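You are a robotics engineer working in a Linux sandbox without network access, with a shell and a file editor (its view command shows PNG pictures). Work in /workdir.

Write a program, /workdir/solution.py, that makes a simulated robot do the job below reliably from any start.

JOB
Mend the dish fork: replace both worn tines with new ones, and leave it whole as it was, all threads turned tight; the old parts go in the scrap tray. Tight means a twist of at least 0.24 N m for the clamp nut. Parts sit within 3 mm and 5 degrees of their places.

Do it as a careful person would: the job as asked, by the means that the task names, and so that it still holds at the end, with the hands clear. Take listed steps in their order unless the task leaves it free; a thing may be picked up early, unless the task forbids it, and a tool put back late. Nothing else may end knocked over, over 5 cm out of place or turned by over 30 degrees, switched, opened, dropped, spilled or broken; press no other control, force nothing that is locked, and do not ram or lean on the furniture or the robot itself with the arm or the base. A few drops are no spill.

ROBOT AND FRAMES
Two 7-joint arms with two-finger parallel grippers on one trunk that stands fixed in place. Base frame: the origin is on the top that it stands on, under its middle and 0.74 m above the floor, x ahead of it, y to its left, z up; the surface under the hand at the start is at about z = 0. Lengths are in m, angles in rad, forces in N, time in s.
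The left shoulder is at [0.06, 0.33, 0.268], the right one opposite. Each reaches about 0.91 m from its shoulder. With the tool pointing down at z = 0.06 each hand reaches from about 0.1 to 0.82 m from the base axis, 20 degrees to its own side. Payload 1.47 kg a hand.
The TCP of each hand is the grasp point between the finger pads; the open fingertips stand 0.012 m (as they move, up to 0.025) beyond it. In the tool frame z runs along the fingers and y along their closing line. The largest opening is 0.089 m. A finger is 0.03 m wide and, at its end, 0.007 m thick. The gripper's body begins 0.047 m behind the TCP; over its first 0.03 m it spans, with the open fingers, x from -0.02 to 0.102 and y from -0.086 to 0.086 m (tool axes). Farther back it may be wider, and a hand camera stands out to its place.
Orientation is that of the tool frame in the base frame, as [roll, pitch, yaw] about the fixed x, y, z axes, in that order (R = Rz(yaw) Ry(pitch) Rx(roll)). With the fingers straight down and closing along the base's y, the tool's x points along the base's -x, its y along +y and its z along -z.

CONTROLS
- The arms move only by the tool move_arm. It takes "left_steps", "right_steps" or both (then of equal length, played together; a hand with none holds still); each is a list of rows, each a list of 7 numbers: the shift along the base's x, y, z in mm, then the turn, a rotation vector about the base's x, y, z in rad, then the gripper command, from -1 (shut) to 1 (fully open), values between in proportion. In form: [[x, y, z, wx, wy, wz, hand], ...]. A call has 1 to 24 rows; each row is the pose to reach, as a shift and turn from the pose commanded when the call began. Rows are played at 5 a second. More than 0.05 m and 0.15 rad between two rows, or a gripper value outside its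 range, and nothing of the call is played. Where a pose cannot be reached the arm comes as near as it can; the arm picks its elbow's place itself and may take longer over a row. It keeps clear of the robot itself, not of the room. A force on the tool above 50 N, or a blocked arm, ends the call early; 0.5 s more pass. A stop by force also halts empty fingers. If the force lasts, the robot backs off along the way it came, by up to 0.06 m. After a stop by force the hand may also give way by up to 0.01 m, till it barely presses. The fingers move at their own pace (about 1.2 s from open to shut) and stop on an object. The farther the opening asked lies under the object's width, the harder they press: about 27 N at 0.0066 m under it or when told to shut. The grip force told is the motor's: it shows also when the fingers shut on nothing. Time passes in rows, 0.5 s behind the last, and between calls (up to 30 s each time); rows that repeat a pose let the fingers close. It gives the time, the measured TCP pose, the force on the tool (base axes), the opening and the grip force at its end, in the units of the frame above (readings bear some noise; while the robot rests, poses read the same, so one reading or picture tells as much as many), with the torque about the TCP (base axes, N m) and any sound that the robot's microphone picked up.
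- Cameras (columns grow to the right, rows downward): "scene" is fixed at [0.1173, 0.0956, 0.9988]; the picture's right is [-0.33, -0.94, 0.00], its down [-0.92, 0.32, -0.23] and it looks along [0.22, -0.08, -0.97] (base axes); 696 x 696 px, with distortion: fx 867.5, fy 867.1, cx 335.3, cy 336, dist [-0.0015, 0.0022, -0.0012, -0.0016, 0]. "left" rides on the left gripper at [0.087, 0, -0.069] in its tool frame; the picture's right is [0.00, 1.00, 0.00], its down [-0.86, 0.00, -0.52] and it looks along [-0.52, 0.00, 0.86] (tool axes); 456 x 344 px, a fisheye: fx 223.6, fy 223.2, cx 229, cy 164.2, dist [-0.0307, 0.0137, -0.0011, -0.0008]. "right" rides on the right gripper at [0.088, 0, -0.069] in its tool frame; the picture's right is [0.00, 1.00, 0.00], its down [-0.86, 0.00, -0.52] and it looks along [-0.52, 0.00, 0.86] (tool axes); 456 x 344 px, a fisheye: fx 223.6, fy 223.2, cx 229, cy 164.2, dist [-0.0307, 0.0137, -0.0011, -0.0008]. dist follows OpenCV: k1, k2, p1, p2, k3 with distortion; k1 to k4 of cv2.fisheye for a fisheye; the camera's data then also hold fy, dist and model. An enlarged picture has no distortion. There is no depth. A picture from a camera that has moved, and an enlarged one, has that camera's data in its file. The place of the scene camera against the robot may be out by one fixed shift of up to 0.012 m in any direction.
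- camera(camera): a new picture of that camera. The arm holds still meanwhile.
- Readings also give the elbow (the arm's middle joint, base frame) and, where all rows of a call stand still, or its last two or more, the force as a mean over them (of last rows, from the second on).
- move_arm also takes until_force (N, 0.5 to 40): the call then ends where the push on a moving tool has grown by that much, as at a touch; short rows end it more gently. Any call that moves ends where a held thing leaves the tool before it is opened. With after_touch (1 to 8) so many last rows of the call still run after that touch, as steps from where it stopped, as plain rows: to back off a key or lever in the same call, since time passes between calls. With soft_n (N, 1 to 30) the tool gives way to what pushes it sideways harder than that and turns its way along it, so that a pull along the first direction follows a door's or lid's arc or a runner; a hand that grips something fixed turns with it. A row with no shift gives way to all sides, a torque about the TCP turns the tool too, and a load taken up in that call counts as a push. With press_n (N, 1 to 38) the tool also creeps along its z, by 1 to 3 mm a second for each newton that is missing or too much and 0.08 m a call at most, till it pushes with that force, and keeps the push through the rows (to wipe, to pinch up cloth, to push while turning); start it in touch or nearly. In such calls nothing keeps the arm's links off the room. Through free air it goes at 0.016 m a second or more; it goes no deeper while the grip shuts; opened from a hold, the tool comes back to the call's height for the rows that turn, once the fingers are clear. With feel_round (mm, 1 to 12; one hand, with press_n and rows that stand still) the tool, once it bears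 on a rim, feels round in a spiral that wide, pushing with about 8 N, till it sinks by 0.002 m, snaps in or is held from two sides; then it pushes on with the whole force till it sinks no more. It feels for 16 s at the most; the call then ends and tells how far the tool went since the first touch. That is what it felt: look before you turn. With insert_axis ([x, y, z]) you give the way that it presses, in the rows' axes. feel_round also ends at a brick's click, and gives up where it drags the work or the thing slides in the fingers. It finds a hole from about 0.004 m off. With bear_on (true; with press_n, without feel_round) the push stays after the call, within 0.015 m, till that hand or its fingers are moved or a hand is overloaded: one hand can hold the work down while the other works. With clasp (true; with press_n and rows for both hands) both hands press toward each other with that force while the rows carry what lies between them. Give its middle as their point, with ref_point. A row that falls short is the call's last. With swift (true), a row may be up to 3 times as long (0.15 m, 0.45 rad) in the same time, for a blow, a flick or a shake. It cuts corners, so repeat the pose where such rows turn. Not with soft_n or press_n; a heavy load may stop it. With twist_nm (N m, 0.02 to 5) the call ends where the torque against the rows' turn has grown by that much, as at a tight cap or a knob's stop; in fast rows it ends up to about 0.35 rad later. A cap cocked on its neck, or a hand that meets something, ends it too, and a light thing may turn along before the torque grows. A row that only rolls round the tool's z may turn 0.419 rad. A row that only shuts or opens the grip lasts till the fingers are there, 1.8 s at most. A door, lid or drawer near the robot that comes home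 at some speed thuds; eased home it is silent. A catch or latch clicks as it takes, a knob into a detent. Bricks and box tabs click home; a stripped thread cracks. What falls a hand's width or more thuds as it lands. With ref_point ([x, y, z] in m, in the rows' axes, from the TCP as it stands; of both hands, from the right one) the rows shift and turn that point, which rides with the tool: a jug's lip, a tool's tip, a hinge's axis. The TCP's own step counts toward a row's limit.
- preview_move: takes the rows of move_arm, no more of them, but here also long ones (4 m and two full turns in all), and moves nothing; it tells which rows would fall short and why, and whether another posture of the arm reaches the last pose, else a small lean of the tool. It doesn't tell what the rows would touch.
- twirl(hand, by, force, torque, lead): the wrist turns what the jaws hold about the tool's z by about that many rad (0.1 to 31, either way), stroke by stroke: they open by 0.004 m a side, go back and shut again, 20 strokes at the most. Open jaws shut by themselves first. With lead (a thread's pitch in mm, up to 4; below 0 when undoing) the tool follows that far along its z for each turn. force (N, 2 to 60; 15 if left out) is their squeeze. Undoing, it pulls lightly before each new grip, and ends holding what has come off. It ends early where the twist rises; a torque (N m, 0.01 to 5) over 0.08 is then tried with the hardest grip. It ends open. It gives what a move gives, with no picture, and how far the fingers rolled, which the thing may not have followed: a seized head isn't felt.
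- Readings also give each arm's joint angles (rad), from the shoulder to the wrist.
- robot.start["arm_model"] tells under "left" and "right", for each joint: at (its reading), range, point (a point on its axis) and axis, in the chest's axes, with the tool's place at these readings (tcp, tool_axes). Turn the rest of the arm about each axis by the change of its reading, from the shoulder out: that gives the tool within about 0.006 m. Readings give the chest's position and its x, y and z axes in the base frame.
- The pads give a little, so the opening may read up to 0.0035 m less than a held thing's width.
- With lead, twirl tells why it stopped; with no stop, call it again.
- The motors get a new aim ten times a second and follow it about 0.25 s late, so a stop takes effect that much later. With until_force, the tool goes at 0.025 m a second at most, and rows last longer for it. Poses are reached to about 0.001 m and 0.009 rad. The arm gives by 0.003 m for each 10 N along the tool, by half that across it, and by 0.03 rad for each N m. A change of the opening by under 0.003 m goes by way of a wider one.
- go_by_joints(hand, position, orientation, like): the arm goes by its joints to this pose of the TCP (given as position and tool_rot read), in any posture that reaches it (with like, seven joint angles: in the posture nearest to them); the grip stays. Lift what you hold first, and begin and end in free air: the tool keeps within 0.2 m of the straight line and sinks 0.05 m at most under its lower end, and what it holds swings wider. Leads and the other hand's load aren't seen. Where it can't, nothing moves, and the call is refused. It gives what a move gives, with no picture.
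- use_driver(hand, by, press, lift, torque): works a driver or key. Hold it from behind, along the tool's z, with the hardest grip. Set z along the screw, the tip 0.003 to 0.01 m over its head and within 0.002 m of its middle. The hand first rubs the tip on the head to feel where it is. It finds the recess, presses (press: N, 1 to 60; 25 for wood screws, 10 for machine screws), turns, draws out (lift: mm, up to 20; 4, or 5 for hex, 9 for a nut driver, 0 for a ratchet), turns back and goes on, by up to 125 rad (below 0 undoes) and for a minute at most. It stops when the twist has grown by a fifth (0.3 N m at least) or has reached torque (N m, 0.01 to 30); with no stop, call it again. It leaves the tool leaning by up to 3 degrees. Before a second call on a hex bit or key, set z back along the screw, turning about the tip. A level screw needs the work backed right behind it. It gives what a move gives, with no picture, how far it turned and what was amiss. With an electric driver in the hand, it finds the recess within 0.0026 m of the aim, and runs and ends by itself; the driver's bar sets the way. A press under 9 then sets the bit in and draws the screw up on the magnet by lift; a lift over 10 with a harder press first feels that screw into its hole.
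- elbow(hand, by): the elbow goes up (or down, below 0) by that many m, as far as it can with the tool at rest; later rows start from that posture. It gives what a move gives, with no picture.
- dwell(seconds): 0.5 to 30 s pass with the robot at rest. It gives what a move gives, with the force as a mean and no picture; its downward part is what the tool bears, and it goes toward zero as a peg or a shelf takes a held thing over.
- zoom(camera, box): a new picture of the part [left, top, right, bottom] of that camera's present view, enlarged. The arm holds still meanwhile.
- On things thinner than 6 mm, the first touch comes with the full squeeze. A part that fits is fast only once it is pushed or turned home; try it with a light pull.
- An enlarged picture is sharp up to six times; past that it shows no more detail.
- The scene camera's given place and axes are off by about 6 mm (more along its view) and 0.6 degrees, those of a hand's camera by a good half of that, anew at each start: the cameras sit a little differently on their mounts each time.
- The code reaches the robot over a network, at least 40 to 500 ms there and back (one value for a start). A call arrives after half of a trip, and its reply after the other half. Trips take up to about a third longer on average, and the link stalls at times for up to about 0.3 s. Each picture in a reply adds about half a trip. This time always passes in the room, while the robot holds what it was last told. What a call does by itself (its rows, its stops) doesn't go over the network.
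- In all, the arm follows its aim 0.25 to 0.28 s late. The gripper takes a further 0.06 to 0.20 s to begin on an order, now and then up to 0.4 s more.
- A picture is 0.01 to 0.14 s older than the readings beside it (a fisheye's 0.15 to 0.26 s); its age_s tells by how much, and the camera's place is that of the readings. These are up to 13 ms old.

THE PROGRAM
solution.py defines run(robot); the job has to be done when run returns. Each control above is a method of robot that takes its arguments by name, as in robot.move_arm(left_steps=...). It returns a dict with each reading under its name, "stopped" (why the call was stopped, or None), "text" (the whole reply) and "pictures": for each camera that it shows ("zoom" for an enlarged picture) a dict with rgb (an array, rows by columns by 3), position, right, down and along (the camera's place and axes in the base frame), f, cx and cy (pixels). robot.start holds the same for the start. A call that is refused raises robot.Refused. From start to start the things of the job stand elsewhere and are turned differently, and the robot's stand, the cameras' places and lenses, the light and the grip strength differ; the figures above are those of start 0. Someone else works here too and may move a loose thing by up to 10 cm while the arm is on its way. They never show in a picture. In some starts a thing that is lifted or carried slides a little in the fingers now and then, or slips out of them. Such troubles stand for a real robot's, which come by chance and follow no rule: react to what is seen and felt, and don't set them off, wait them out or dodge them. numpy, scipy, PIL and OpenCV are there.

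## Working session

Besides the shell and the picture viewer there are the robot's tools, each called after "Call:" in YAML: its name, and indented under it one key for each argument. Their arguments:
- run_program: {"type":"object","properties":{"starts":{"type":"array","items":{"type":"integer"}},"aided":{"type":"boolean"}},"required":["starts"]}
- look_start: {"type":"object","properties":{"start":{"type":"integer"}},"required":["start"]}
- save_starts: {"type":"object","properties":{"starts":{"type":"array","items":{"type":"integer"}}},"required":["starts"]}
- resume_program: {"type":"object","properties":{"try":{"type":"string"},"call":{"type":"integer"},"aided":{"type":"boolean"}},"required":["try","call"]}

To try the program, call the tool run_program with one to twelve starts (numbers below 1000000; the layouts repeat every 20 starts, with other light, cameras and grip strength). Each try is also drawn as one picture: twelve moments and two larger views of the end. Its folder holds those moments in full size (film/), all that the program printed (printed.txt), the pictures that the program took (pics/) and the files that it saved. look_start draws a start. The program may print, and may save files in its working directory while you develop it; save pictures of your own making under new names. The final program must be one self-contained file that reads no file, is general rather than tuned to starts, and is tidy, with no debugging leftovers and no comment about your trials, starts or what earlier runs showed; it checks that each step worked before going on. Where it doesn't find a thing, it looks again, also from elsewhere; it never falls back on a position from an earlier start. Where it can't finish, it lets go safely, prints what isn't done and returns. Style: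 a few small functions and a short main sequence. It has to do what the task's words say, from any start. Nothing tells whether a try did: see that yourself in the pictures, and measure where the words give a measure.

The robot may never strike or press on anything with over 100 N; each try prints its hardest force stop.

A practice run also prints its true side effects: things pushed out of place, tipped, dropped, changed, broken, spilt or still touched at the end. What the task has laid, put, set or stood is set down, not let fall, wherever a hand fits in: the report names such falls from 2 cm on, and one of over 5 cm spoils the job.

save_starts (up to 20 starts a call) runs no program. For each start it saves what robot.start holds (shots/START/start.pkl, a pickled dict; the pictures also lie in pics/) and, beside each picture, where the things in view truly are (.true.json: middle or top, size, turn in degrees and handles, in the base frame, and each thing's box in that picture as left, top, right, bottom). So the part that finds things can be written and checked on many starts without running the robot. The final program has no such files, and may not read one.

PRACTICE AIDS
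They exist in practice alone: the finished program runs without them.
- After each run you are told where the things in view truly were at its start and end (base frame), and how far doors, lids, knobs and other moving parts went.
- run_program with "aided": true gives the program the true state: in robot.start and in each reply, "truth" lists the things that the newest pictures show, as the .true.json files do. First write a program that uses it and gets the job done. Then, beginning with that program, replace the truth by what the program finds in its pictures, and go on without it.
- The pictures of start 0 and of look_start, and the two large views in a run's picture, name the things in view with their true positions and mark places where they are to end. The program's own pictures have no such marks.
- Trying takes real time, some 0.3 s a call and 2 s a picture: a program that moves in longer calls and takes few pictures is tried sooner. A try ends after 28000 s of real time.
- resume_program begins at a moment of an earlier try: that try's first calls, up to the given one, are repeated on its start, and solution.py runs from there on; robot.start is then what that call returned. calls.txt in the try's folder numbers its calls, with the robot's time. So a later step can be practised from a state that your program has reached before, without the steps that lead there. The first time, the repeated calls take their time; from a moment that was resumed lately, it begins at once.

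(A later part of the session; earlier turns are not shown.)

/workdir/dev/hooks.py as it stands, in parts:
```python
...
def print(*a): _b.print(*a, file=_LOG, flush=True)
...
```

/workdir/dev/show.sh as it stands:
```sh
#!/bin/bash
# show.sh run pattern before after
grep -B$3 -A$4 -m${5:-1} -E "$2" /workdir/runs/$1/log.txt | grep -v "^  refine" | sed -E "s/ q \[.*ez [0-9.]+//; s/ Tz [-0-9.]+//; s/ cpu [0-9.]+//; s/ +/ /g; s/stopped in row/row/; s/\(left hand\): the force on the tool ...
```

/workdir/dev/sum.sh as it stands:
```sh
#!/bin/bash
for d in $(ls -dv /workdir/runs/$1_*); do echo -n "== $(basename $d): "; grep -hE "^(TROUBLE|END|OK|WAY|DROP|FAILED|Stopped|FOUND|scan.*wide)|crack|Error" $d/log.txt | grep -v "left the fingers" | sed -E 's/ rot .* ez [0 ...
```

Call:
run_program:
  starts: [400,401,403,404,405,408,412,413,416,417,406,410]
  aided: true

```text
start 400: the program ran to its end; ended at 733 s after 185 calls; force stops 0; side effects: none; picture: runs/027_start400/film.png
truly, at the start (base frame, m): new tine middle [0.381, 0.048, 0.009], turned -82.0 degrees; new tine middle [0.437, 0.018, 0.009], turned 87.0 degrees; fork hood middle [0.296, -0.1, 0.065], turned -90.0 degrees; worn tine middle [0.27, -0.011, 0.053], turned -90.0 degrees; worn tine middle [0.322, -0.011, 0.053], turned -90.0 degrees; scrap tray top [0.356, 0.259, 0.004], turned -86.0 degrees; scrap tray middle [0.356, 0.259, 0.015], turned -86.0 degrees; leaflet middle [0.625, -0.03, 0.133], turned -90.0 degrees
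truly, at the end (base frame, m): new tine middle [0.381, 0.048, 0.009], turned -82.0 degrees; new tine middle [0.437, 0.018, 0.009], turned 87.0 degrees; clamp plate middle [0.296, -0.1, 0.062], turned -90.0 degrees; clamp nut middle [0.291, 0.026, 0.014], turned 155.0 degrees; fork hood middle [0.156, -0.08, 0.028], turned -90.0 degrees; worn tine middle [0.271, -0.011, 0.053], turned -90.0 degrees; worn tine middle [0.322, -0.011, 0.053], turned -90.0 degrees; scrap tray top [0.356, 0.259, 0.004], turned -86.0 degrees; leaflet middle [0.625, -0.03, 0.133], turned -90.0 degrees; scrap tray middle [0.356, 0.259, 0.015], turned -86.0 degrees

start 401: the program ran to its end; ended at 1111 s after 405 calls; force stops 0; side effects: none; picture: runs/027_start401/film.png
truly, at the start (base frame, m): new tine middle [0.381, 0.01, 0.009], turned -70.0 degrees; new tine middle [0.463, 0.004, 0.009], turned -91.0 degrees; fork hood middle [0.296, -0.1, 0.065], turned -90.0 degrees; worn tine middle [0.27, -0.011, 0.053], turned -90.0 degrees; worn tine middle [0.322, -0.011, 0.053], turned -90.0 degrees; scrap tray top [0.303, 0.266, 0.004], turned -103.0 degrees; scrap tray middle [0.303, 0.266, 0.015], turned -103.0 degrees; leaflet middle [0.619, 0.011, 0.133], turned -90.0 degrees
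truly, at the end (base frame, m): new tine middle [0.392, 0.014, 0.009], turned -70.0 degrees; new tine middle [0.464, 0.004, 0.009], turned -91.0 degrees; clamp plate middle [0.296, -0.101, 0.062], turned -90.0 degrees; clamp nut middle [0.438, -0.033, 0.009], turned 142.0 degrees; fork hood middle [0.137, -0.16, 0.028], turned 90.0 degrees; worn tine middle [0.27, -0.011, 0.053], turned -90.0 degrees; worn tine middle [0.322, -0.011, 0.053], turned -90.0 degrees; scrap tray top [0.303, 0.266, 0.004], turned -103.0 degrees; leaflet middle [0.619, 0.011, 0.133], turned -90.0 degrees; scrap tray middle [0.303, 0.266, 0.015], turned -103.0 degrees

start 403: the program ran to its end; ended at 835 s after 259 calls; force stops 0; side effects: none; picture: runs/027_start403/film.png
truly, at the start (base frame, m): new tine middle [0.369, 0.033, 0.009], turned -88.0 degrees; new tine middle [0.434, 0.057, 0.009], turned -89.0 degrees; fork hood middle [0.296, -0.1, 0.065], turned -90.0 degrees; worn tine middle [0.27, -0.011, 0.053], turned -90.0 degrees; worn tine middle [0.322, -0.011, 0.053], turned -90.0 degrees; scrap tray top [0.327, 0.318, 0.004], turned -77.0 degrees; scrap tray middle [0.327, 0.318, 0.015], turned -77.0 degrees; leaflet middle [0.588, -0.07, 0.133], turned -90.0 degrees; yellow lane button middle [0.271, 0.554, 0.024], turned -90.0 degrees; red lane button middle [0.221, 0.554, 0.024], turned -90.0 degrees
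truly, at the end (base frame, m): new tine middle [0.369, 0.033, 0.009], turned -88.0 degrees; new tine middle [0.434, 0.057, 0.009], turned -89.0 degrees; clamp plate middle [0.18, -0.201, 0.005], turned 103.0 degrees; clamp nut middle [0.176, 0.017, 0.009], turned 75.0 degrees; fork hood middle [0.157, -0.08, 0.028], turned -90.0 degrees; worn tine middle [0.27, -0.011, 0.053], turned -90.0 degrees; worn tine middle [0.322, -0.011, 0.053], turned -90.0 degrees; scrap tray top [0.327, 0.318, 0.004], turned -77.0 degrees; stop pin middle [0.361, -0.45, 0.011], turned 90.0 degrees; stop pin middle [0.416, -0.45, 0.011], turned 90.0 degrees

start 404: the program ran to its end; ended at 1162 s after 400 calls; force stops 0; side effects: none; picture: runs/027_start404/film.png
truly, at the start (base frame, m): new tine middle [0.376, 0.225, 0.009], turned -97.0 degrees; new tine middle [0.449, 0.039, 0.009], turned -86.0 degrees; fork hood middle [0.296, 0.1, 0.065], turned -90.0 degrees; worn tine middle [0.27, 0.189, 0.053], turned -90.0 degrees; worn tine middle [0.322, 0.189, 0.053], turned -90.0 degrees; scrap tray top [0.253, 0.506, 0.004], turned -71.0 degrees; scrap tray middle [0.253, 0.506, 0.015], turned -71.0 degrees; leaflet middle [0.616, 0.184, 0.133], turned -89.0 degrees; yellow lane button middle [0.271, 0.754, 0.024], turned -90.0 degrees; red lane button middle [0.221, 0.754, 0.024], turned -90.0 degrees
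truly, at the end (base frame, m): new tine middle [0.271, 0.189, 0.053], turned -90.0 degrees; new tine middle [0.323, 0.188, 0.053], turned -90.0 degrees; fork hood middle [0.296, 0.1, 0.065], turned -90.0 degrees; worn tine middle [0.26, 0.486, 0.013], turned 18.0 degrees; worn tine middle [0.245, 0.526, 0.013], turned 19.0 degrees; scrap tray top [0.253, 0.506, 0.004], turned -71.0 degrees; leaflet middle [0.616, 0.184, 0.133], turned -89.0 degrees

start 405: the program ran to its end; ended at 1068 s after 338 calls; force stops 0; side effects: df worn1 was dropped, not set down; picture: runs/027_start405/film.png
truly, at the start (base frame, m): new tine middle [0.397, 0.176, 0.009], turned -88.0 degrees; new tine middle [0.458, 0.253, 0.009], turned 95.0 degrees; fork hood middle [0.296, 0.1, 0.065], turned -90.0 degrees; worn tine middle [0.27, 0.189, 0.053], turned -90.0 degrees; worn tine middle [0.322, 0.189, 0.053], turned -90.0 degrees; scrap tray top [0.263, 0.464, 0.004], turned -77.0 degrees; leaflet middle [0.604, 0.143, 0.133], turned -91.0 degrees; scrap tray middle [0.263, 0.464, 0.015], turned -77.0 degrees; stop pin middle [0.416, -0.25, 0.011], turned 90.0 degrees; stop pin middle [0.361, -0.25, 0.011], turned 90.0 degrees
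truly, at the end (base frame, m): new tine middle [0.27, 0.189, 0.053], turned -90.0 degrees; new tine middle [0.323, 0.188, 0.053], turned -90.0 degrees; clamp plate middle [0.296, 0.1, 0.062], turned -90.0 degrees; clamp nut middle [0.296, 0.1, 0.075], turned 64.0 degrees; fork hood middle [0.296, 0.1, 0.065], turned -90.0 degrees; worn tine middle [0.266, 0.442, 0.013], turned 13.0 degrees; worn tine middle [0.256, 0.485, 0.013], turned 13.0 degrees; scrap tray top [0.263, 0.464, 0.004], turned -77.0 degrees; leaflet middle [0.604, 0.143, 0.133], turned -91.0 degrees

start 408: the program ran to its end; ended at 1053 s after 366 calls; force stops 0; side effects: none; picture: runs/027_start408/film.png
truly, at the start (base frame, m): new tine middle [0.375, 0.275, 0.009], turned -91.0 degrees; new tine middle [0.429, 0.317, 0.009], turned -93.0 degrees; fork hood middle [0.296, 0.2, 0.065], turned -90.0 degrees; worn tine middle [0.27, 0.289, 0.053], turned -90.0 degrees; worn tine middle [0.322, 0.289, 0.053], turned -90.0 degrees; scrap tray top [0.246, 0.57, 0.004], turned -58.0 degrees; scrap tray middle [0.246, 0.57, 0.015], turned -58.0 degrees; stop pin middle [0.416, -0.15, 0.011], turned 90.0 degrees; stop pin middle [0.361, -0.15, 0.011], turned 90.0 degrees; leaflet middle [0.603, 0.249, 0.133], turned -94.0 degrees; thumb nut middle [0.416, -0.21, 0.009], turned 90.0 degrees; thumb nut middle [0.356, -0.21, 0.009], turned 90.0 degrees
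truly, at the end (base frame, m): new tine middle [0.27, 0.289, 0.053], turned -90.0 degrees; new tine middle [0.322, 0.289, 0.053], turned -90.0 degrees; fork hood middle [0.296, 0.2, 0.065], turned -90.0 degrees; worn tine middle [0.256, 0.55, 0.013], turned 31.0 degrees; worn tine middle [0.232, 0.587, 0.013], turned 31.0 degrees; scrap tray top [0.246, 0.57, 0.004], turned -58.0 degrees; leaflet middle [0.603, 0.249, 0.133], turned -94.0 degrees

start 412: the program ran to its end; ended at 1428 s after 427 calls; force stops 0; side effects: df worn1 was dropped, not set down; picture: runs/027_start412/film.png
truly, at the start (base frame, m): new tine middle [0.374, 0.006, 0.009], turned -96.0 degrees; new tine middle [0.448, -0.016, 0.009], turned -89.0 degrees; fork hood middle [0.296, -0.1, 0.065], turned -90.0 degrees; worn tine middle [0.27, -0.011, 0.053], turned -90.0 degrees; worn tine middle [0.322, -0.011, 0.053], turned -90.0 degrees; scrap tray top [0.336, 0.217, 0.004], turned -87.0 degrees; scrap tray middle [0.336, 0.217, 0.015], turned -87.0 degrees; leaflet middle [0.606, -0.025, 0.133], turned -86.0 degrees; stop pin middle [0.416, -0.45, 0.011], turned 90.0 degrees; stop pin middle [0.361, -0.45, 0.011], turned 90.0 degrees; thumb nut middle [0.416, -0.51, 0.009], turned 90.0 degrees; thumb nut middle [0.356, -0.51, 0.009], turned 90.0 degrees; yellow lane button middle [0.271, 0.554, 0.024], turned -90.0 degrees
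truly, at the end (base frame, m): new tine middle [0.27, -0.012, 0.053], turned -90.0 degrees; new tine middle [0.322, -0.012, 0.053], turned -90.0 degrees; fork hood middle [0.296, -0.1, 0.065], turned -90.0 degrees; worn tine middle [0.349, 0.254, 0.014], turned 2.0 degrees; worn tine middle [0.336, 0.196, 0.013], turned 3.0 degrees; scrap tray top [0.336, 0.218, 0.004], turned -86.0 degrees; leaflet middle [0.606, -0.025, 0.133], turned -86.0 degrees; scrap tray middle [0.336, 0.218, 0.015], turned -86.0 degrees

start 413: the program ran to its end; ended at 1013 s after 329 calls; force stops 0; side effects: none; picture: runs/027_start413/film.png
truly, at the start (base frame, m): new tine middle [0.382, 0.179, 0.009], turned 104.0 degrees; new tine middle [0.463, 0.115, 0.009], turned -85.0 degrees; fork hood middle [0.296, 0.0, 0.065], turned -90.0 degrees; worn tine middle [0.27, 0.089, 0.053], turned -90.0 degrees; worn tine middle [0.322, 0.089, 0.053], turned -90.0 degrees; scrap tray top [0.367, 0.411, 0.004], turned -74.0 degrees; leaflet middle [0.615, 0.077, 0.133], turned -90.0 degrees; scrap tray middle [0.367, 0.411, 0.015], turned -74.0 degrees
truly, at the end (base frame, m): new tine middle [0.27, 0.089, 0.053], turned -90.0 degrees; new tine middle [0.322, 0.089, 0.053], turned -90.0 degrees; clamp plate middle [0.296, -0.001, 0.062], turned -90.0 degrees; clamp nut middle [0.296, 0.0, 0.075], turned -130.0 degrees; fork hood middle [0.296, 0.0, 0.065], turned -90.0 degrees; worn tine middle [0.361, 0.432, 0.013], turned 16.0 degrees; worn tine middle [0.373, 0.39, 0.013], turned 16.0 degrees; scrap tray top [0.367, 0.411, 0.004], turned -74.0 degrees; leaflet middle [0.615, 0.077, 0.133], turned -90.0 degrees

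start 416: the program ran to its end; ended at 1113 s after 375 calls; force stops 0; side effects: none; picture: runs/027_start416/film.png
truly, at the start (base frame, m): new tine middle [0.376, 0.162, 0.009], turned -84.0 degrees; new tine middle [0.465, 0.152, 0.009], turned -86.0 degrees; fork hood middle [0.296, 0.1, 0.065], turned -90.0 degrees; worn tine middle [0.27, 0.189, 0.053], turned -90.0 degrees; worn tine middle [0.322, 0.189, 0.053], turned -90.0 degrees; scrap tray top [0.264, 0.488, 0.004], turned -75.0 degrees; scrap tray middle [0.264, 0.488, 0.015], turned -75.0 degrees; leaflet middle [0.597, 0.152, 0.133], turned -91.0 degrees; yellow lane button middle [0.271, 0.754, 0.024], turned -90.0 degrees; red lane button middle [0.221, 0.754, 0.024], turned -90.0 degrees; blue lane button middle [0.321, 0.806, 0.024], turned -90.0 degrees; white lane button middle [0.271, 0.806, 0.024], turned -90.0 degrees; button holder middle [0.246, 0.78, 0.012], turned -90.0 degrees
truly, at the end (base frame, m): new tine middle [0.27, 0.188, 0.053], turned -90.0 degrees; new tine middle [0.323, 0.189, 0.053], turned -90.0 degrees; clamp nut middle [0.296, 0.1, 0.075], turned 65.0 degrees; fork hood middle [0.296, 0.1, 0.065], turned -90.0 degrees; worn tine middle [0.267, 0.465, 0.013], turned 16.0 degrees; worn tine middle [0.254, 0.508, 0.014], turned -164.0 degrees; scrap tray top [0.264, 0.488, 0.004], turned -75.0 degrees; leaflet middle [0.597, 0.152, 0.133], turned -91.0 degrees

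start 417: the program ran to its end; ended at 1331 s after 506 calls; force stops 0; side effects: none; picture: runs/027_start417/film.png
truly, at the start (base frame, m): new tine middle [0.403, 0.301, 0.009], turned 93.0 degrees; new tine middle [0.479, 0.335, 0.009], turned 95.0 degrees; fork hood middle [0.296, 0.2, 0.065], turned -90.0 degrees; worn tine middle [0.27, 0.289, 0.053], turned -90.0 degrees; worn tine middle [0.322, 0.289, 0.053], turned -90.0 degrees; scrap tray top [0.237, 0.507, 0.004], turned -91.0 degrees; stop pin middle [0.416, -0.15, 0.011], turned 90.0 degrees; stop pin middle [0.361, -0.15, 0.011], turned 90.0 degrees; scrap tray middle [0.237, 0.507, 0.015], turned -91.0 degrees; thumb nut middle [0.416, -0.21, 0.009], turned 90.0 degrees; leaflet middle [0.616, 0.29, 0.133], turned -91.0 degrees; thumb nut middle [0.356, -0.21, 0.009], turned 90.0 degrees; tag reader middle [0.356, -0.275, 0.008], turned -86.0 degrees; stop bar middle [0.441, -0.3, 0.006], turned -2.0 degrees; number tag middle [0.271, -0.26, 0.024], turned 0.0 degrees
truly, at the end (base frame, m): new tine middle [0.27, 0.29, 0.054], turned -90.0 degrees; new tine middle [0.323, 0.288, 0.053], turned -90.0 degrees; fork hood middle [0.296, 0.2, 0.065], turned -90.0 degrees; worn tine middle [0.235, 0.485, 0.013], turned 0.0 degrees; worn tine middle [0.235, 0.529, 0.013], turned -1.0 degrees; scrap tray top [0.237, 0.507, 0.004], turned -91.0 degrees; leaflet middle [0.617, 0.291, 0.133], turned -90.0 degrees; scrap tray middle [0.237, 0.507, 0.015], turned -91.0 degrees

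start 406: the program ran to its end; ended at 918 s after 324 calls; force stops 0; side effects: none; picture: runs/027_start406/film.png
truly, at the start (base frame, m): new tine middle [0.367, 0.022, 0.009], turned -82.0 degrees; new tine middle [0.458, 0.048, 0.009], turned 109.0 degrees; fork hood middle [0.296, -0.1, 0.065], turned -90.0 degrees; worn tine middle [0.27, -0.011, 0.053], turned -90.0 degrees; worn tine middle [0.322, -0.011, 0.053], turned -90.0 degrees; scrap tray top [0.333, 0.254, 0.004], turned -97.0 degrees; scrap tray middle [0.333, 0.254, 0.015], turned -97.0 degrees; leaflet middle [0.625, -0.03, 0.133], turned -90.0 degrees
truly, at the end (base frame, m): new tine middle [0.367, 0.022, 0.009], turned -82.0 degrees; new tine middle [0.458, 0.048, 0.009], turned 109.0 degrees; clamp plate middle [0.296, -0.1, 0.062], turned -90.0 degrees; clamp nut middle [0.433, -0.046, 0.009], turned 135.0 degrees; worn tine middle [0.27, -0.011, 0.053], turned -90.0 degrees; worn tine middle [0.322, -0.011, 0.053], turned -90.0 degrees; leaflet middle [0.625, -0.03, 0.133], turned -90.0 degrees; scrap tray middle [0.333, 0.256, 0.015], turned -97.0 degrees

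start 410: the program ran to its end; ended at 1262 s after 405 calls; force stops 0; side effects: none; picture: runs/027_start410/film.png
truly, at the start (base frame, m): new tine middle [0.136, 0.047, 0.009], turned 77.0 degrees; new tine middle [0.424, 0.031, 0.009], turned -75.0 degrees; fork hood middle [0.296, -0.1, 0.065], turned -90.0 degrees; worn tine middle [0.27, -0.011, 0.053], turned -90.0 degrees; worn tine middle [0.322, -0.011, 0.053], turned -90.0 degrees; scrap tray top [0.305, 0.257, 0.004], turned -85.0 degrees; scrap tray middle [0.305, 0.257, 0.015], turned -85.0 degrees; leaflet middle [0.603, -0.048, 0.133], turned -89.0 degrees; yellow lane button middle [0.271, 0.554, 0.024], turned -90.0 degrees; red lane button middle [0.221, 0.554, 0.024], turned -90.0 degrees
truly, at the end (base frame, m): new tine middle [0.27, -0.012, 0.053], turned -90.0 degrees; new tine middle [0.322, -0.011, 0.053], turned -90.0 degrees; clamp plate middle [0.296, -0.1, 0.062], turned -90.0 degrees; clamp nut middle [0.296, -0.1, 0.075], turned 63.0 degrees; fork hood middle [0.296, -0.1, 0.065], turned 90.0 degrees; worn tine middle [0.3, 0.278, 0.013], turned 5.0 degrees; worn tine middle [0.307, 0.234, 0.013], turned 5.0 degrees; leaflet middle [0.603, -0.048, 0.133], turned -89.0 degrees
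```

```bash
cd /workdir; dev/sum.sh 027 60 | cut -c1-1100
```

```text
== 027_start400: DROP nut [204 -14 123]|w20|w22|w24|w26|w28|w30|w32|T 34 nut was not found|Stopped: nut was not found Not done: set nut aside, take cla|END 733 real 1346|
== 027_start401: DROP hood [296 -100 93]|F 15 [296 -100 67] tilt 0 s0.86 true 0 e1|DROP hood [296 -99 142]|F 18 [298 -106 72] tilt 7 s0.91 true 7 e1|DROP hood [250 -73 148]|F 21 [205 8 28] tilt 90 s0.73 true 90 e1|WAY|T 26 left hand did not arrive (None)|F 27 [415 -199 46] tilt 90 s0.78 true 90 e0|WAY|DROP nut [390 32 123]|w39|F 40 [434 -35 9] tilt 180 s0.76 true 180 e0|T 42 fingers met something on way to nut|F 43 [434 -35 9] tilt 180 s0.87 true 180 e0|T 45 fingers met something on way to nut|F 46 [434 -35 9] tilt 180 s0.81 true 180 e0|T 48 fingers met something on way to nut|F 49 [434 -35 9] tilt 180 s0.77 true 180 e0|T 51 fingers met something on way to nut|F 52 [434 -35 9] tilt 180 s0.85 true 180 e0|T 54 fingers met something on way to nut|F 55 [434 -35 9] tilt 180 s0.77 true 180 e1|T 57 fingers met something on way to nut|F 58 [435 -35 9] tilt 180 s0.79 true 180 e1|T 60 fingers met something on way to nut|Stopped: fingers met something on way to nut Not done: set n|END 1111 real 1804|
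== 027_start403: DROP clamp plate [175 81 125]|F 23 [183 63 5] tilt 0 s0.94 true 0 e1|DROP clamp plate [184 65 124]|F 26 [187 64 5] tilt 0 s0.93 true 0 e0|F 29 [188 73 5] tilt 0 s0.93 true 0 e0|WAY|T 33 left hand did not arrive (stopped in row 14 (left hand)|DROP clamp plate [375 -278 125]|F 39 [375 -278 5] tilt 0 s0.82 true 0 e1|F 42 [380 -280 5] tilt 0 s0.87 true 0 e1|T 44 left hand did not arrive (None)|T 45 left hand did not arrive (None)|Stopped: left hand did not arrive (None) Not done: take clam|T 46 left hand did not arrive (None)|END 835 real 1607|
== 027_start404: DROP nut [177 -19 80]|F 19 [175 -18 9] tilt 0 s0.83 true 0 e0|DROP clamp plate [157 -121 51]|F 26 [160 -125 6] tilt 0 s0.79 true 0 e1|DROP clamp plate [387 68 126]|w30|F 31 [493 108 5] tilt 0 s0.70 true 0 e0|DROP worn tine [321 190 81]|F 39 [322 189 54] tilt 1 s0.76 true 0 e1|DROP new tine [375 226 24]|F 57 [375 225 8] tilt 0 s0.83 true 0 e1|ok|F 66 [452 55 9] tilt 3 s0.75 true 0 e0|ok|ok|ok|ok|END 1162 real 1799|
== 027_start405: DROP hood [295 99 93]|F 15 [296 100 67] tilt 0 s0.83 true 0 e1|DROP nut [259 76 124]|F 22 [266 81 76] tilt 1 s0.94 true 0 e0|DROP worn tine [342 285 123]|F 34 [373 286 16] tilt 6 s0.75 true 7 e1|DROP worn tine [264 441 123]|F 45 [266 440 13] tilt 1 s0.79 true 0 e0|ok|F 61 [405 292 8] tilt 0 s0.78 true 0 e1|ok|DROP clamp plate [156 -120 32]|F 70 [155 -121 5] tilt 0 s0.94 true 0 e1|ok|ok|ok|END 1068 real 1631|
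== 027_start406: DROP nut [239 -52 123]|F 19 [222 -34 9] tilt 180 s0.84 true 180 e0|F 21 [98 -75 28] tilt 0 s0.90 true 0 e1|WAY|WAY|WAY|T 38 left hand did not arrive (None)|T 39 left hand did not arrive (None)|T 40 left hand did not arrive (None)|F 41 [277 140 9] tilt 0 s0.95 true 0 e1|DROP nut [269 133 123]|w45|F 46 [390 166 10] tilt 1 s0.93 true 0 e1|T 48 fingers met something on way to nut|F 49 [390 166 10] tilt 1 s0.91 true 0 e1|T 51 fingers met something on way to nut|F 52 [390 166 10] tilt 1 s0.93 true 0 e1|WAY|DROP nut [436 -62 32]|END 918 real 1495|
== 027_start408: DROP clamp plate [297 201 90]|F 21 [296 200 62] tilt 0 s0.85 true 0 e0|DROP worn tine [322 290 79]|F 29 [321 289 54] tilt 1 s0.84 true 0 e1|DROP worn tine [270 289 79]|F 40 [270 289 54] tilt 1 s0.89 true 0 e1|ok|DROP new tine [427 316 123]|F 57 [423 317 10] tilt 90 s0.76 true 90 e1|WAY|F 64 [432 441 8] tilt 0 s0.85 true 0 e1|DROP new tine [432 440 37]|F 68 [431 440 8] tilt 0 s0.74 true 0 e1|ok|ok|ok|ok|END 1053 real 1630|
== 027_start410: DROP hood [235 -115 143]|F 15 [213 -157 28] tilt 90 s0.87 true 90 e1|WAY|WAY|F 24 [456 139 46] tilt 90 s0.88 true 90 e1|WAY|DROP new tine [423 33 123]|F 58 [425 31 8] tilt 1 s0.78 true 0 e1|ok|ok|ok|ok|DROP hood [236 -259 142]|F 81 [238 -261 28] tilt 0 s0.90 true 0 e0|ok|END 1262 real 1836|
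== 027_start412: DROP hood [254 -98 143]|F 15 [265 -87 74] tilt 39 s0.87 true 39 e0|DROP nut [177 -160 38]|F 22 [230 -127 9] tilt 0 s0.85 true 0 e1|F 24 [215 -79 9] tilt 0 s0.92 true 0 e0|w32|F 33 [131 -109 5] tilt 0 s0.86 true 180 e1|DROP worn tine [335 223 123]|w49|w51|w53|w55|F 56 [349 254 14] tilt 90 s0.74 true 0 e269|DROP new tine [374 6 37]|F 60 [375 5 8] tilt 0 s0.87 true 0 e1|ok|ok|ok|ok|ok|END 1428 real 2220|
== 027_start413: DROP worn tine [342 122 123]|F 28 [362 82 36] tilt 17 s0.94 true 17 e1|DROP worn tine [392 328 144]|F 32 [393 316 9] tilt 0 s0.90 true 0 e1|WAY|T 36 scrap tray is not where it was seen|ok|ok|DROP clamp plate [136 -80 125]|F 63 [140 -80 5] tilt 0 s0.92 true 0 e0|ok|ok|DROP hood [271 -109 142]|F 74 [363 -124 31] tilt 6 s0.87 true 6 e1|ok|END 1013 real 1430|
== 027_start416: DROP hood [296 100 79]|F 15 [296 101 66] tilt 0 s0.79 true 0 e1|DROP worn tine [346 308 123]|F 31 [335 277 21] tilt 90 s0.81 true 90 e1|WAY|DROP new tine [376 163 37]|F 49 [377 162 8] tilt 0 s0.87 true 0 e1|DROP new tine [270 189 95]|F 53 [249 184 39] tilt 84 s0.76 true 84 e1|WAY|F 60 [213 -159 8] tilt 0 s0.91 true 0 e1|ok|ok|ok|ok|ok|END 1113 real 1670|
== 027_start417: DROP nut [175 80 80]|F 17 [174 80 9] tilt 0 s0.88 true 0 e0|DROP clamp plate [295 201 90]|F 24 [297 201 63] tilt 0 s0.76 true 0 e1|w28|F 29 [473 146 6] tilt 0 s0.91 true 180 e1|WAY|F 55 [328 285 14] tilt 1 s0.75 true 0 e77|F 59 [327 298 15] tilt 90 s0.84 true 0 e77|WAY|F 66 [139 -99 9] tilt 1 s0.84 true 0 e479|DROP new tine [258 35 122]|F 70 [244 11 17] tilt 2 s0.84 true 2 e0|ok|ok|DROP clamp plate [235 -80 22]|F 85 [234 -80 5] tilt 0 s0.93 true 180 e1|ok|ok|T 98 hood has not snapped on|ok|END 1331 real 2060|
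```

```bash
cd /workdir; tail -22 runs/027_start406/log.txt | cut -c1-200; echo =====; dev/show.sh 027_start406 "TROUBLE 38" 7 9 1 200; echo ======; grep -B12 -A8 "TROUBLE 44" runs/027_start403/log.txt | grep -v refine | sed -E "s/ Tz [-0-9.]+//; s/ cpu [0-9.]+//; s/ +/ /g; s/move l //; s/ o [0-9.]+ g [0-9]+ F \[[^]]*\]//" | cut -c1-260
```

```text
    #306 891s move l [434.1 -99.   84.6] rot -0.002 -0.412 1.502 o 37.4 g 0 F [-1.1, -0.2, 0.1] Tz 0.01 q [0.9, 0.8, 0.1, 1.4, -0.3, 1.4, 2.6] ez 0.44  
  fit 56 NUT (437.0,-61.5,0.0 yaw 83.6 up [-0.  0.  1.]) share 1.00 d [ 0.88 -1.75  0.   -0.   -0.   -6.43] cpu 0.3
    #308 893s move l [433.  -98.3 143.7] rot -0.005 -0.417 1.503 o 37.6 g 0 F [-0.8, -0.7, -0.6] Tz -0.04 q [0.9, 0.7, 0.1, 1.3, -0.3, 1.5, 2.6] ez 0.46  
    #309 898s move l [436.8 -60.5 141.2] rot 0.000 -0.005 -0.635 o 47.4 g 0 F [-0.2, 0.0, -0.3] Tz 0.0 q [0.4, 0.4, 0.5, 1.9, -0.2, 0.9, 0.3] ez 0.53  
    #310 899s elbo l [436.8 -60.6 141.5] rot 0.000 -0.005 -0.633 o 47.4 g 0 F [0.6, 0.7, 0.9] Tz 0.0 q [0.4, 0.4, 0.5, 1.9, -0.2, 0.9, 0.3] ez 0.53 {'by': 0.3} ['left hand out of reach, approached as 
    #311 900s move l [434.9 -60.7  89.3] rot 0.000 -0.003 -0.633 o 46.9 g 0 F [-0.4, 0.0, 0.9] Tz 0.02 q [0.4, 0.5, 0.5, 1.9, -0.3, 0.8, 0.4] ez 0.51  
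  fit 57 NUT (436.1,-60.6,0.0 yaw 88.9 up [-0.  0.  1.]) share 0.98 d [-0.87  0.98  0.    0.    0.    5.26] cpu 0.5
close_on nut [sim 900 real 1474]
    #313 904s move l [436.9 -60.   47.3] rot -0.002 -0.002 -0.539 o 46.9 g 0 F [0.1, -0.1, -0.9] Tz -0.01 q [0.4, 0.5, 0.4, 1.9, -0.3, 0.7, 0.5] ez 0.50 {'until_force': 12} 
    #314 905s move l [436.8 -60.   48.8] rot -0.002 -0.002 -0.539 o 47.7 g 0 F [0.4, 0.5, -0.2] Tz 0.01 q [0.4, 0.5, 0.4, 1.9, -0.3, 0.7, 0.5] ez 0.50 {'until_force': 12} 
    #315 906s move l [437.1 -60.1  49.6] rot -0.002 -0.002 -0.548 o 47.7 g 0 F [0.1, 0.0, -0.1] Tz -0.04 q [0.4, 0.5, 0.4, 1.9, -0.3, 0.7, 0.5] ez 0.50 {'until_force': 12} 
    #316 907s move l [437.1 -60.   49.5] rot -0.002 -0.002 -0.548 o 47.7 g 0 F [-0.1, -1.1, 0.2] Tz -0.02 q [0.4, 0.5, 0.4, 1.9, -0.3, 0.7, 0.5] ez 0.50 {'until_force': 12} 
    #317 908s move l [437.  -60.4  49.5] rot -0.000 0.004 -0.541 o 47.7 g 0 F [0.2, -0.1, -0.1] Tz -0.01 q [0.4, 0.5, 0.4, 1.9, -0.3, 0.8, 0.5] ez 0.50 {'until_force': 12} 
    #318 910s move l [436.8 -59.7  27.7] rot -0.000 0.004 -0.543 o 47.7 g 0 F [0.1, -0.9, -0.1] Tz 0.01 q [0.4, 0.6, 0.4, 1.9, -0.3, 0.7, 0.5] ez 0.49 {'until_force': 5} 
    #319 912s move l [436.5 -59.4  27.4] rot -0.000 0.004 -0.543 o 30.6 g 28 F [-0.5, 0.0, -0.5] Tz -0.02 q [0.4, 0.6, 0.4, 1.9, -0.3, 0.7, 0.5] ez 0.49  
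    #320 914s move l [436.2 -61.2  51.1] rot -0.000 0.002 -0.541 o 37.8 g 0 F [0.2, 0.0, 0.5] Tz 0.0 q [0.4, 0.5, 0.4, 1.9, -0.3, 0.8, 0.5] ez 0.50  
    #321 915s move l [436.2 -61.1  50.7] rot -0.000 0.004 -0.541 o 37.8 g 0 F [0.3, -0.3, 0.1] Tz -0.02 q [0.4, 0.5, 0.4, 1.9, -0.3, 0.8, 0.5] ez 0.50  
DROP nut [436. -62.  32.]
TROUBLE 58 the nut has left the fingers
Stopped: the nut has left the fingers. Not done: set the nut aside, take the clamp plate off, scrap a worn tine, scrap a worn tine, fit a new tine, fit a new tine, fit the clamp plate, turn the nut ti
    #324 918s move l [435.2 -60.4 292.1] rot -0.000 0.002 -0.541 o 47.9 g 0 F [-0.3, 0.3, 0.3] Tz 0.01 q [0.4, 0.2, 0.5, 1.6, -0.1, 1.3, 0.3] ez 0.54  
END sim 918 real 1495
=====
 #178 556s [209.1 140.6 57.5] rot -0.039 -1.045 0.040 o 42.1 g 0 F [0.6, -0.2, -1.0] 
 fit 37 NUT (276.9,139.7,0.0 yaw 91.3 up [ 0. -0. 1.]) share 0.99 d [ 0.83 -0.52 0. -0. 0. 1.23]
 #180 559s [210.5 139.9 139.5] rot -0.041 -1.045 0.042 o 42.1 g 0 F [-0.2, -1.2, 0.1] 
 #181 560s [216.5 138.3 138.9] rot -0.023 -0.920 -0.091 o 48.0 g 0 F [-0.1, 0.8, -0.2] ['left hand out of reach, approached as far as the arm can: row 3 (row 3: joint 4 at its end (1 is at the shoulde
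 #182 561s [216.2 137.9 139.1] rot -0.023 -0.921 -0.097 o 48.0 g 0 F [-0.2, 0.9, -0.2] {'until_force': 15} ['left hand out of reach, approached as far as the arm can: row 1 (row 1: joint 4 at its end 
 #183 562s [215.5 136.9 139.9] rot -0.025 -0.921 -0.107 o 48.0 g 0 F [-0.2, -0.6, 0.2] {'until_force': 15} ['left hand out of reach, approached as far as the arm can: row 1 (row 1: joint 4 at its end 
 #184 563s [214.8 136.3 139.9] rot -0.025 -0.921 -0.107 o 48.0 g 0 F [0.1, -0.1, -0.1] {'until_force': 15} ['left hand out of reach, approached as far as the arm can: row 1 (row 1: joint 4 at its end 
TROUBLE 38 the left hand did not arrive (None)
 #187 565s [190.7 138.7 158.2] rot -0.027 -0.921 -0.106 o 48.0 g 0 F [-0.4, 0.0, 0.5] {'until_force': 15} 
set_aside nut [sim 565 real 849]
search nut [sim 565 real 849]
 #188 567s [191. 134.1 163.4] rot -0.009 -0.861 -0.255 o 88.8 g 0 F [-0.1, 0.4, 0.0] ['left hand out of reach, approached as far as the arm can: row 2 (row 2: joint 1, 2, 4 at its end (1 is at the sho
 #189 568s [191. 134.2 163.5] rot -0.009 -0.861 -0.255 o 88.8 g 0 F [0.6, -0.2, 0.5] 
 #190 569s [191.1 134.4 164.4] rot -0.011 -0.861 -0.262 o 88.8 g 0 F [-0.1, -0.2, 0.2] {'until_force': 15} ['left hand out of reach, approached as far as the arm can: row 1 (row 1: joint 1, 2, 4 at it
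 #191 570s [190.4 134.9 165.1] rot 0.009 -0.857 -0.285 o 88.8 g 0 F [-0.1, -0.5, 0.0] {'until_force': 15} ['left hand out of reach, approached as far as the arm can: row 1 (row 1: joint 1, 2, 4 at its
TROUBLE 39 the left hand did not arrive (None)
 #194 572s [168.6 141. 184.4] rot 0.007 -0.857 -0.285 o 88.8 g 0 F [0.0, 0.2, -0.1] {'until_force': 15} 
======
 #229 721s [ 379.2 -278.7 78.6] rot 0.001 -0.002 -1.576 q [1.1, 0.9, -0.0, 1.1, 0.0, 1.1, -0.5] ez 0.40 
 #230 724s [ 381.1 -279. 38.8] rot 0.001 -0.002 -1.576 q [1.1, 1.0, -0.1, 1.1, 0.1, 1.1, -0.5] ez 0.38 {'until_force': 12} 
 #231 725s [ 380.1 -278.1 38.8] rot 0.001 -0.002 -1.576 q [1.1, 1.0, -0.1, 1.1, 0.1, 1.1, -0.5] ez 0.39 {'until_force': 12} 
 #232 727s [ 380.2 -279.2 18. ] rot -0.000 -0.002 -1.578 q [1.1, 1.0, -0.1, 1.1, 0.1, 1.0, -0.5] ez 0.37 {'until_force': 5} 
 #233 728s [ 380.4 -278.9 17.6] rot 0.001 -0.002 -1.576 q [1.1, 1.0, -0.1, 1.1, 0.1, 1.0, -0.5] ez 0.37 
 #234 731s [ 380.1 -279. 45.6] rot 0.001 -0.002 -1.576 q [1.1, 1.0, -0.1, 1.1, 0.1, 1.1, -0.5] ez 0.39 
set_down clamp plate [sim 731 real 1385]
 #235 747s [ 379.4 -279.2 139.8] rot -0.002 0.002 -1.576 q [1.1, 0.9, -0.1, 1.0, 0.0, 1.3, -0.5] ez 0.41 
 #236 750s [ 202.7 -261.5 139.6] rot -0.002 -0.002 -0.940 q [1.5, 0.6, -0.2, 1.6, 0.1, 1.0, 0.3] ez 0.49 ['left hand out of reach, approached as far as the arm can: row 10 (row 10: the arm would meet the other arm; short by 0.022 m and 0.087 rad)']
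 #237 756s [ 290.1 -319.9 139.6] rot 0.002 -0.003 -1.379 q [1.3, 0.9, -0.1, 1.0, 0.1, 1.3, -0.2] ez 0.41 {'until_force': 15} 
 #238 758s [ 322.6 -333.5 138.5] rot 0.001 0.001 -1.522 q [1.2, 1.2, -0.0, 0.4, 0.0, 1.5, -0.3] ez 0.32 {'until_force': 15} ['left hand out of reach, approached as far as the arm can: row 9 (row 9: the arm is stretched; short by 0.007 m and 0.017 rad)']
 #239 759s [ 327. -333. 139.] rot 0.002 -0.001 -1.546 q [1.2, 1.2, -0.0, 0.4, 0.0, 1.5, -0.4] ez 0.32 {'until_force': 15} ['left hand out of reach, approached as far as the arm can: row 2 (row 2: the arm is stretched; short by 0.006 m and 0.017 rad)']
TROUBLE 44 the left hand did not arrive (None)
 #242 761s [ 325.7 -332.2 152.8] rot 0.004 -0.007 -1.546 q [1.2, 1.2, -0.0, 0.4, 0.0, 1.6, -0.4] ez 0.32 {'until_force': 15} ['left hand out of reach, approached as far as the arm can: row 4 (row 4: the arm is stretched; short by 0.006 m and 0.0 rad)']
set_aside clamp plate [sim 761 real 1440]
set_down clamp plate [sim 761 real 1459]
 #243 785s [308.8 111.8 124.3] rot 0.004 -0.012 1.330 q [1.1, -0.3, -0.3, 2.7, -0.2, 0.8, 2.2] ez 0.56 
 #244 786s [292.7 142.4 121.1] rot 0.002 -0.011 1.569 q [1.0, -0.4, -0.3, 2.8, -0.2, 0.8, 2.4] ez 0.56 
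 #245 787s [291.4 143.4 105.3] rot -0.004 -0.017 1.569 q [1.0, -0.4, -0.3, 2.8, -0.2, 0.7, 2.4] ez 0.56 {'until_force': 15} 
TROUBLE 45 the left hand did not arrive (None)
Stopped: the left hand did not arrive (None). Not done: take the clamp plate off, scrap a worn tine, scrap a worn tine, fit a new tine, fit a new tine, fit the clamp plate, turn the nut tight, fit the hood.
```

```bash
cd /workdir; grep -B7 -A3 "TROUBLE 33" runs/027_start403/log.txt | grep -v refine | sed -E "s/ Tz [-0-9.]+//; s/ cpu [0-9.]+//; s/ +/ /g; s/move l //; s/ o [0-9.]+ g [0-9]+//" | cut -c1-300; python - <<'E'
import cv2,numpy as np
ims=[cv2.resize(cv2.imread(f),(440,400)) for f in ('runs/027_start401/trouble_042_left.jpg','runs/027_start401/trouble_042_scene.jpg','runs/027_start403/trouble_033_scene.jpg','runs/027_start403/trouble_044_scene.jpg')]
cv2.imwrite('tmp/a.jpg',np.hstack(ims))
E
```

```text
 #152 528s [189.9 68.5 142.8] rot -0.001 0.351 -1.168 F [0.6, -0.8, -1.2] q [1.5, -0.2, -0.3, 2.5, -0.1, 1.2, 0.0] ez 0.56 
 #153 532s [ 254.3 -243.3 142. ] rot 0.002 0.346 -1.571 F [-0.5, -0.6, -0.6] q [1.4, 0.9, -0.2, 0.9, 0.0, 1.6, -0.3] ez 0.41 
 #154 534s [ 255.7 -244.9 55.9] rot 0.000 0.350 -1.571 F [-0.7, -0.1, -0.7] q [1.4, 1.0, -0.2, 1.0, 0.0, 1.5, -0.3] ez 0.38 
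 fit 31 PLATE (255.8,-238.6,27.8 yaw 89.8 up [0. 0. 1.]) share 0.53 d [-0.73 1.74 -0.06 0. 0.05 -0.13]
 fit 32 PLATE (255.3,-241.2,27.7 yaw 89.8 up [-0.07 -0. 1. ]) share 0.97 d [-1.25 -0.82 -0.23 -4.12 -0.08 -0.2 ]
 #156 538s [ 260.7 -244.3 54.1] rot 0.001 0.380 -0.110 F [-0.5, -1.5, 0.8] q [1.3, 0.9, -0.3, 1.3, 0.6, 1.3, 0.7] ez 0.42 {'until_force': 12} ['stopped in row 14 (left hand): the force on the tool changed']
 #157 539s [ 260.2 -244.4 53.7] rot -0.000 0.381 -0.113 F [0.5, -0.8, 0.1] q [1.3, 0.9, -0.3, 1.3, 0.6, 1.3, 0.7] ez 0.42 {'until_force': 15} 
TROUBLE 33 the left hand did not arrive (stopped in row 14 (left hand): the force on the tool changed by as much as was asked; the commanded pose now lies on the row's line, as far along as the tool got)
 #160 542s [ 271.1 -245. 81.3] rot -0.002 0.381 -0.113 F [0.0, 0.3, 0.3] q [1.3, 0.8, -0.3, 1.3, 0.6, 1.3, 0.8] ez 0.43 {'until_force': 15} 
set_aside clamp plate [sim 542 real 949]
set_down clamp plate [sim 542 real 1013]
```

View /workdir/tmp/a.jpg

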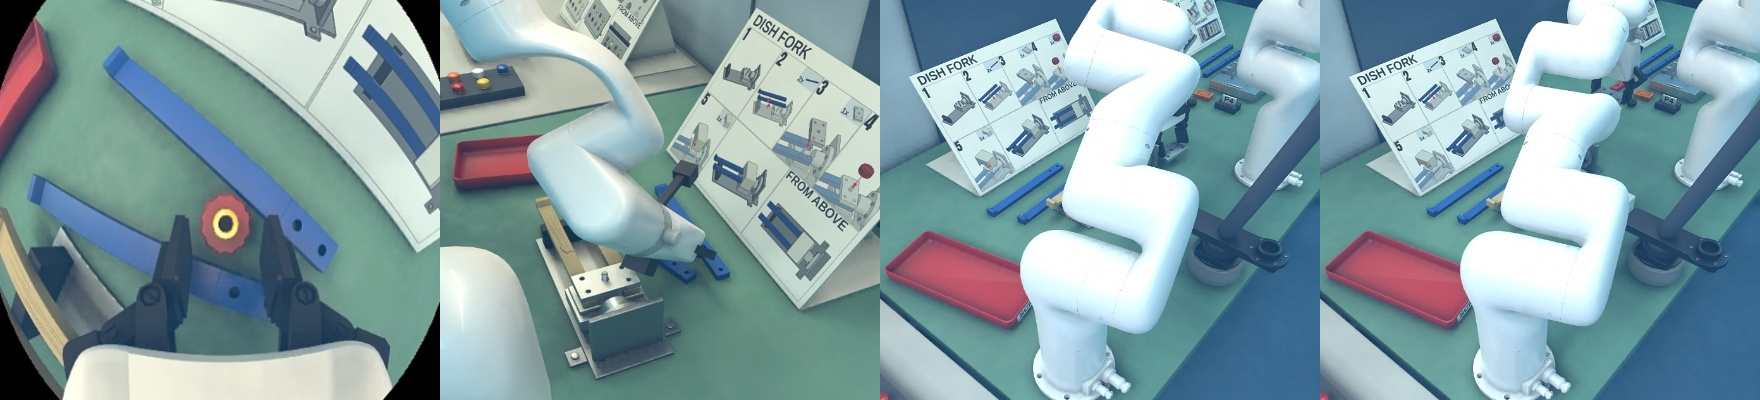

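```bash
cd /workdir; dev/show.sh 027_start417 "TROUBLE 98" 9 0 1 220; cat > solution.py <<'E'
def run(robot):
    def show(r):
        print([round(v,4) for v in r['left_position']], r['stopped'], [l for l in r['text'].split('\n') if not l.startswith(('left_','right_','chest','truth'))])
    show(robot.move_arm(left_steps=[[0,40*k,0,0,0,0,1] for k in range(1,4)]))
    show(robot.move_arm(left_steps=[[-10*k,0,30*k,0,0,0,1] for k in range(1,25)]))
    show(robot.move_arm(left_steps=[[0,0,0,0,0,0,1]]*2))
    show(robot.move_arm(left_steps=[[0,0,-10*k,0,0,0,1] for k in range(1,11)]))
E
```

```text
 fit 96 HOOD (295.6,199.9,106.7 yaw 90.0 up [ 0. -0. 1.]) share 0.94 d [-0.34 0.2 0.07 0.04 -0.12 -0.06]
 #476 1286s [294.9 199.7 141.7] rot -0.004 -0.002 0 o 55.1 g 28 F [-0.3, -1.1, -1.4] {'until_force': 12} 
 #477 1287s [295.9 199.9 142. ] rot -0.004 -0.002 0 o 55.1 g 28 F [0.9, 0.6, -1.0] {'until_force': 12} 
 #478 1292s [295.6 200.8 94.7] rot -0.005 -0.002 0 o 55.1 g 28 F [-0.8, -0.5, 0.0] {'until_force': 4.0} 
 #479 1293s [295.3 200. 90.9] rot -0.002 0.002 0 o 55.1 g 28 F [-6.4, 1.0, 2.7] {'until_force': 4.0} ['heard: snap', 'row 4 touch ']
 down hood short 0.4
 #480 1295s [294.9 199.7 90.9] rot -0.002 0 0 o 72.4 g 0 F [0.1, -0.3, 0.5] ['heard: pop']
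 #481 1297s [295.9 201.2 151.5] rot -0.002 0 0 o 72.4 g 0 F [0.2, 0.2, 0.0] 
 fit 97 HOOD (295.1,199.6,37.0 yaw 90.0 up [0. 0. 1.]) share 0.97 d [-0.78 -0.43 0. -0. -0. -0.02]
TROUBLE 98 the hood has not snapped on
```

Call:
run_program:
  starts: [0]
  aided: true

```text
start 0: the program ran to its end; ended at 10 s after 4 calls; force stops 0; side effects: none; picture: runs/028_start0/film.png
truly, at the start (base frame, m): new tine middle [0.381, 0.048, 0.009], turned -82.0 degrees; new tine middle [0.437, 0.018, 0.009], turned 87.0 degrees; fork hood middle [0.296, -0.1, 0.065], turned -90.0 degrees; worn tine middle [0.27, -0.011, 0.053], turned -90.0 degrees; worn tine middle [0.322, -0.011, 0.053], turned -90.0 degrees; scrap tray top [0.356, 0.259, 0.004], turned -86.0 degrees; scrap tray middle [0.356, 0.259, 0.015], turned -86.0 degrees; leaflet middle [0.625, -0.03, 0.133], turned -90.0 degrees
truly, at the end (base frame, m): new tine middle [0.381, 0.048, 0.009], turned -82.0 degrees; new tine middle [0.437, 0.018, 0.009], turned 87.0 degrees; fork hood middle [0.296, -0.1, 0.065], turned -90.0 degrees; worn tine middle [0.27, -0.011, 0.053], turned -90.0 degrees; worn tine middle [0.322, -0.011, 0.053], turned -90.0 degrees; scrap tray top [0.356, 0.259, 0.004], turned -86.0 degrees; leaflet middle [0.625, -0.03, 0.133], turned -90.0 degrees
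[0.4148, 0.3253, 0.3148] None ['t: 2.0', "left joints allow a turn about the tool's z of: [1.222, -6.283]"]
[0.3052, 0.3262, 0.6451] None ['t: 6.1', 'left hand out of reach, approached as far as the arm can: row 12 (row 12: joint 7 at its end (1 is at the shoulder); short by 0.033 m and 0.0 rad)', "left joints allow a turn about the tool's z of: [0.349, -6.283]"]
[0.3052, 0.326, 0.6451] None ['t: 7.3', "left joints allow a turn about the tool's z of: [0.349, -6.283]"]
[0.3045, 0.3252, 0.5442] None ['t: 10.0', "left joints allow a turn about the tool's z of: [1.222, -6.283]"]
```

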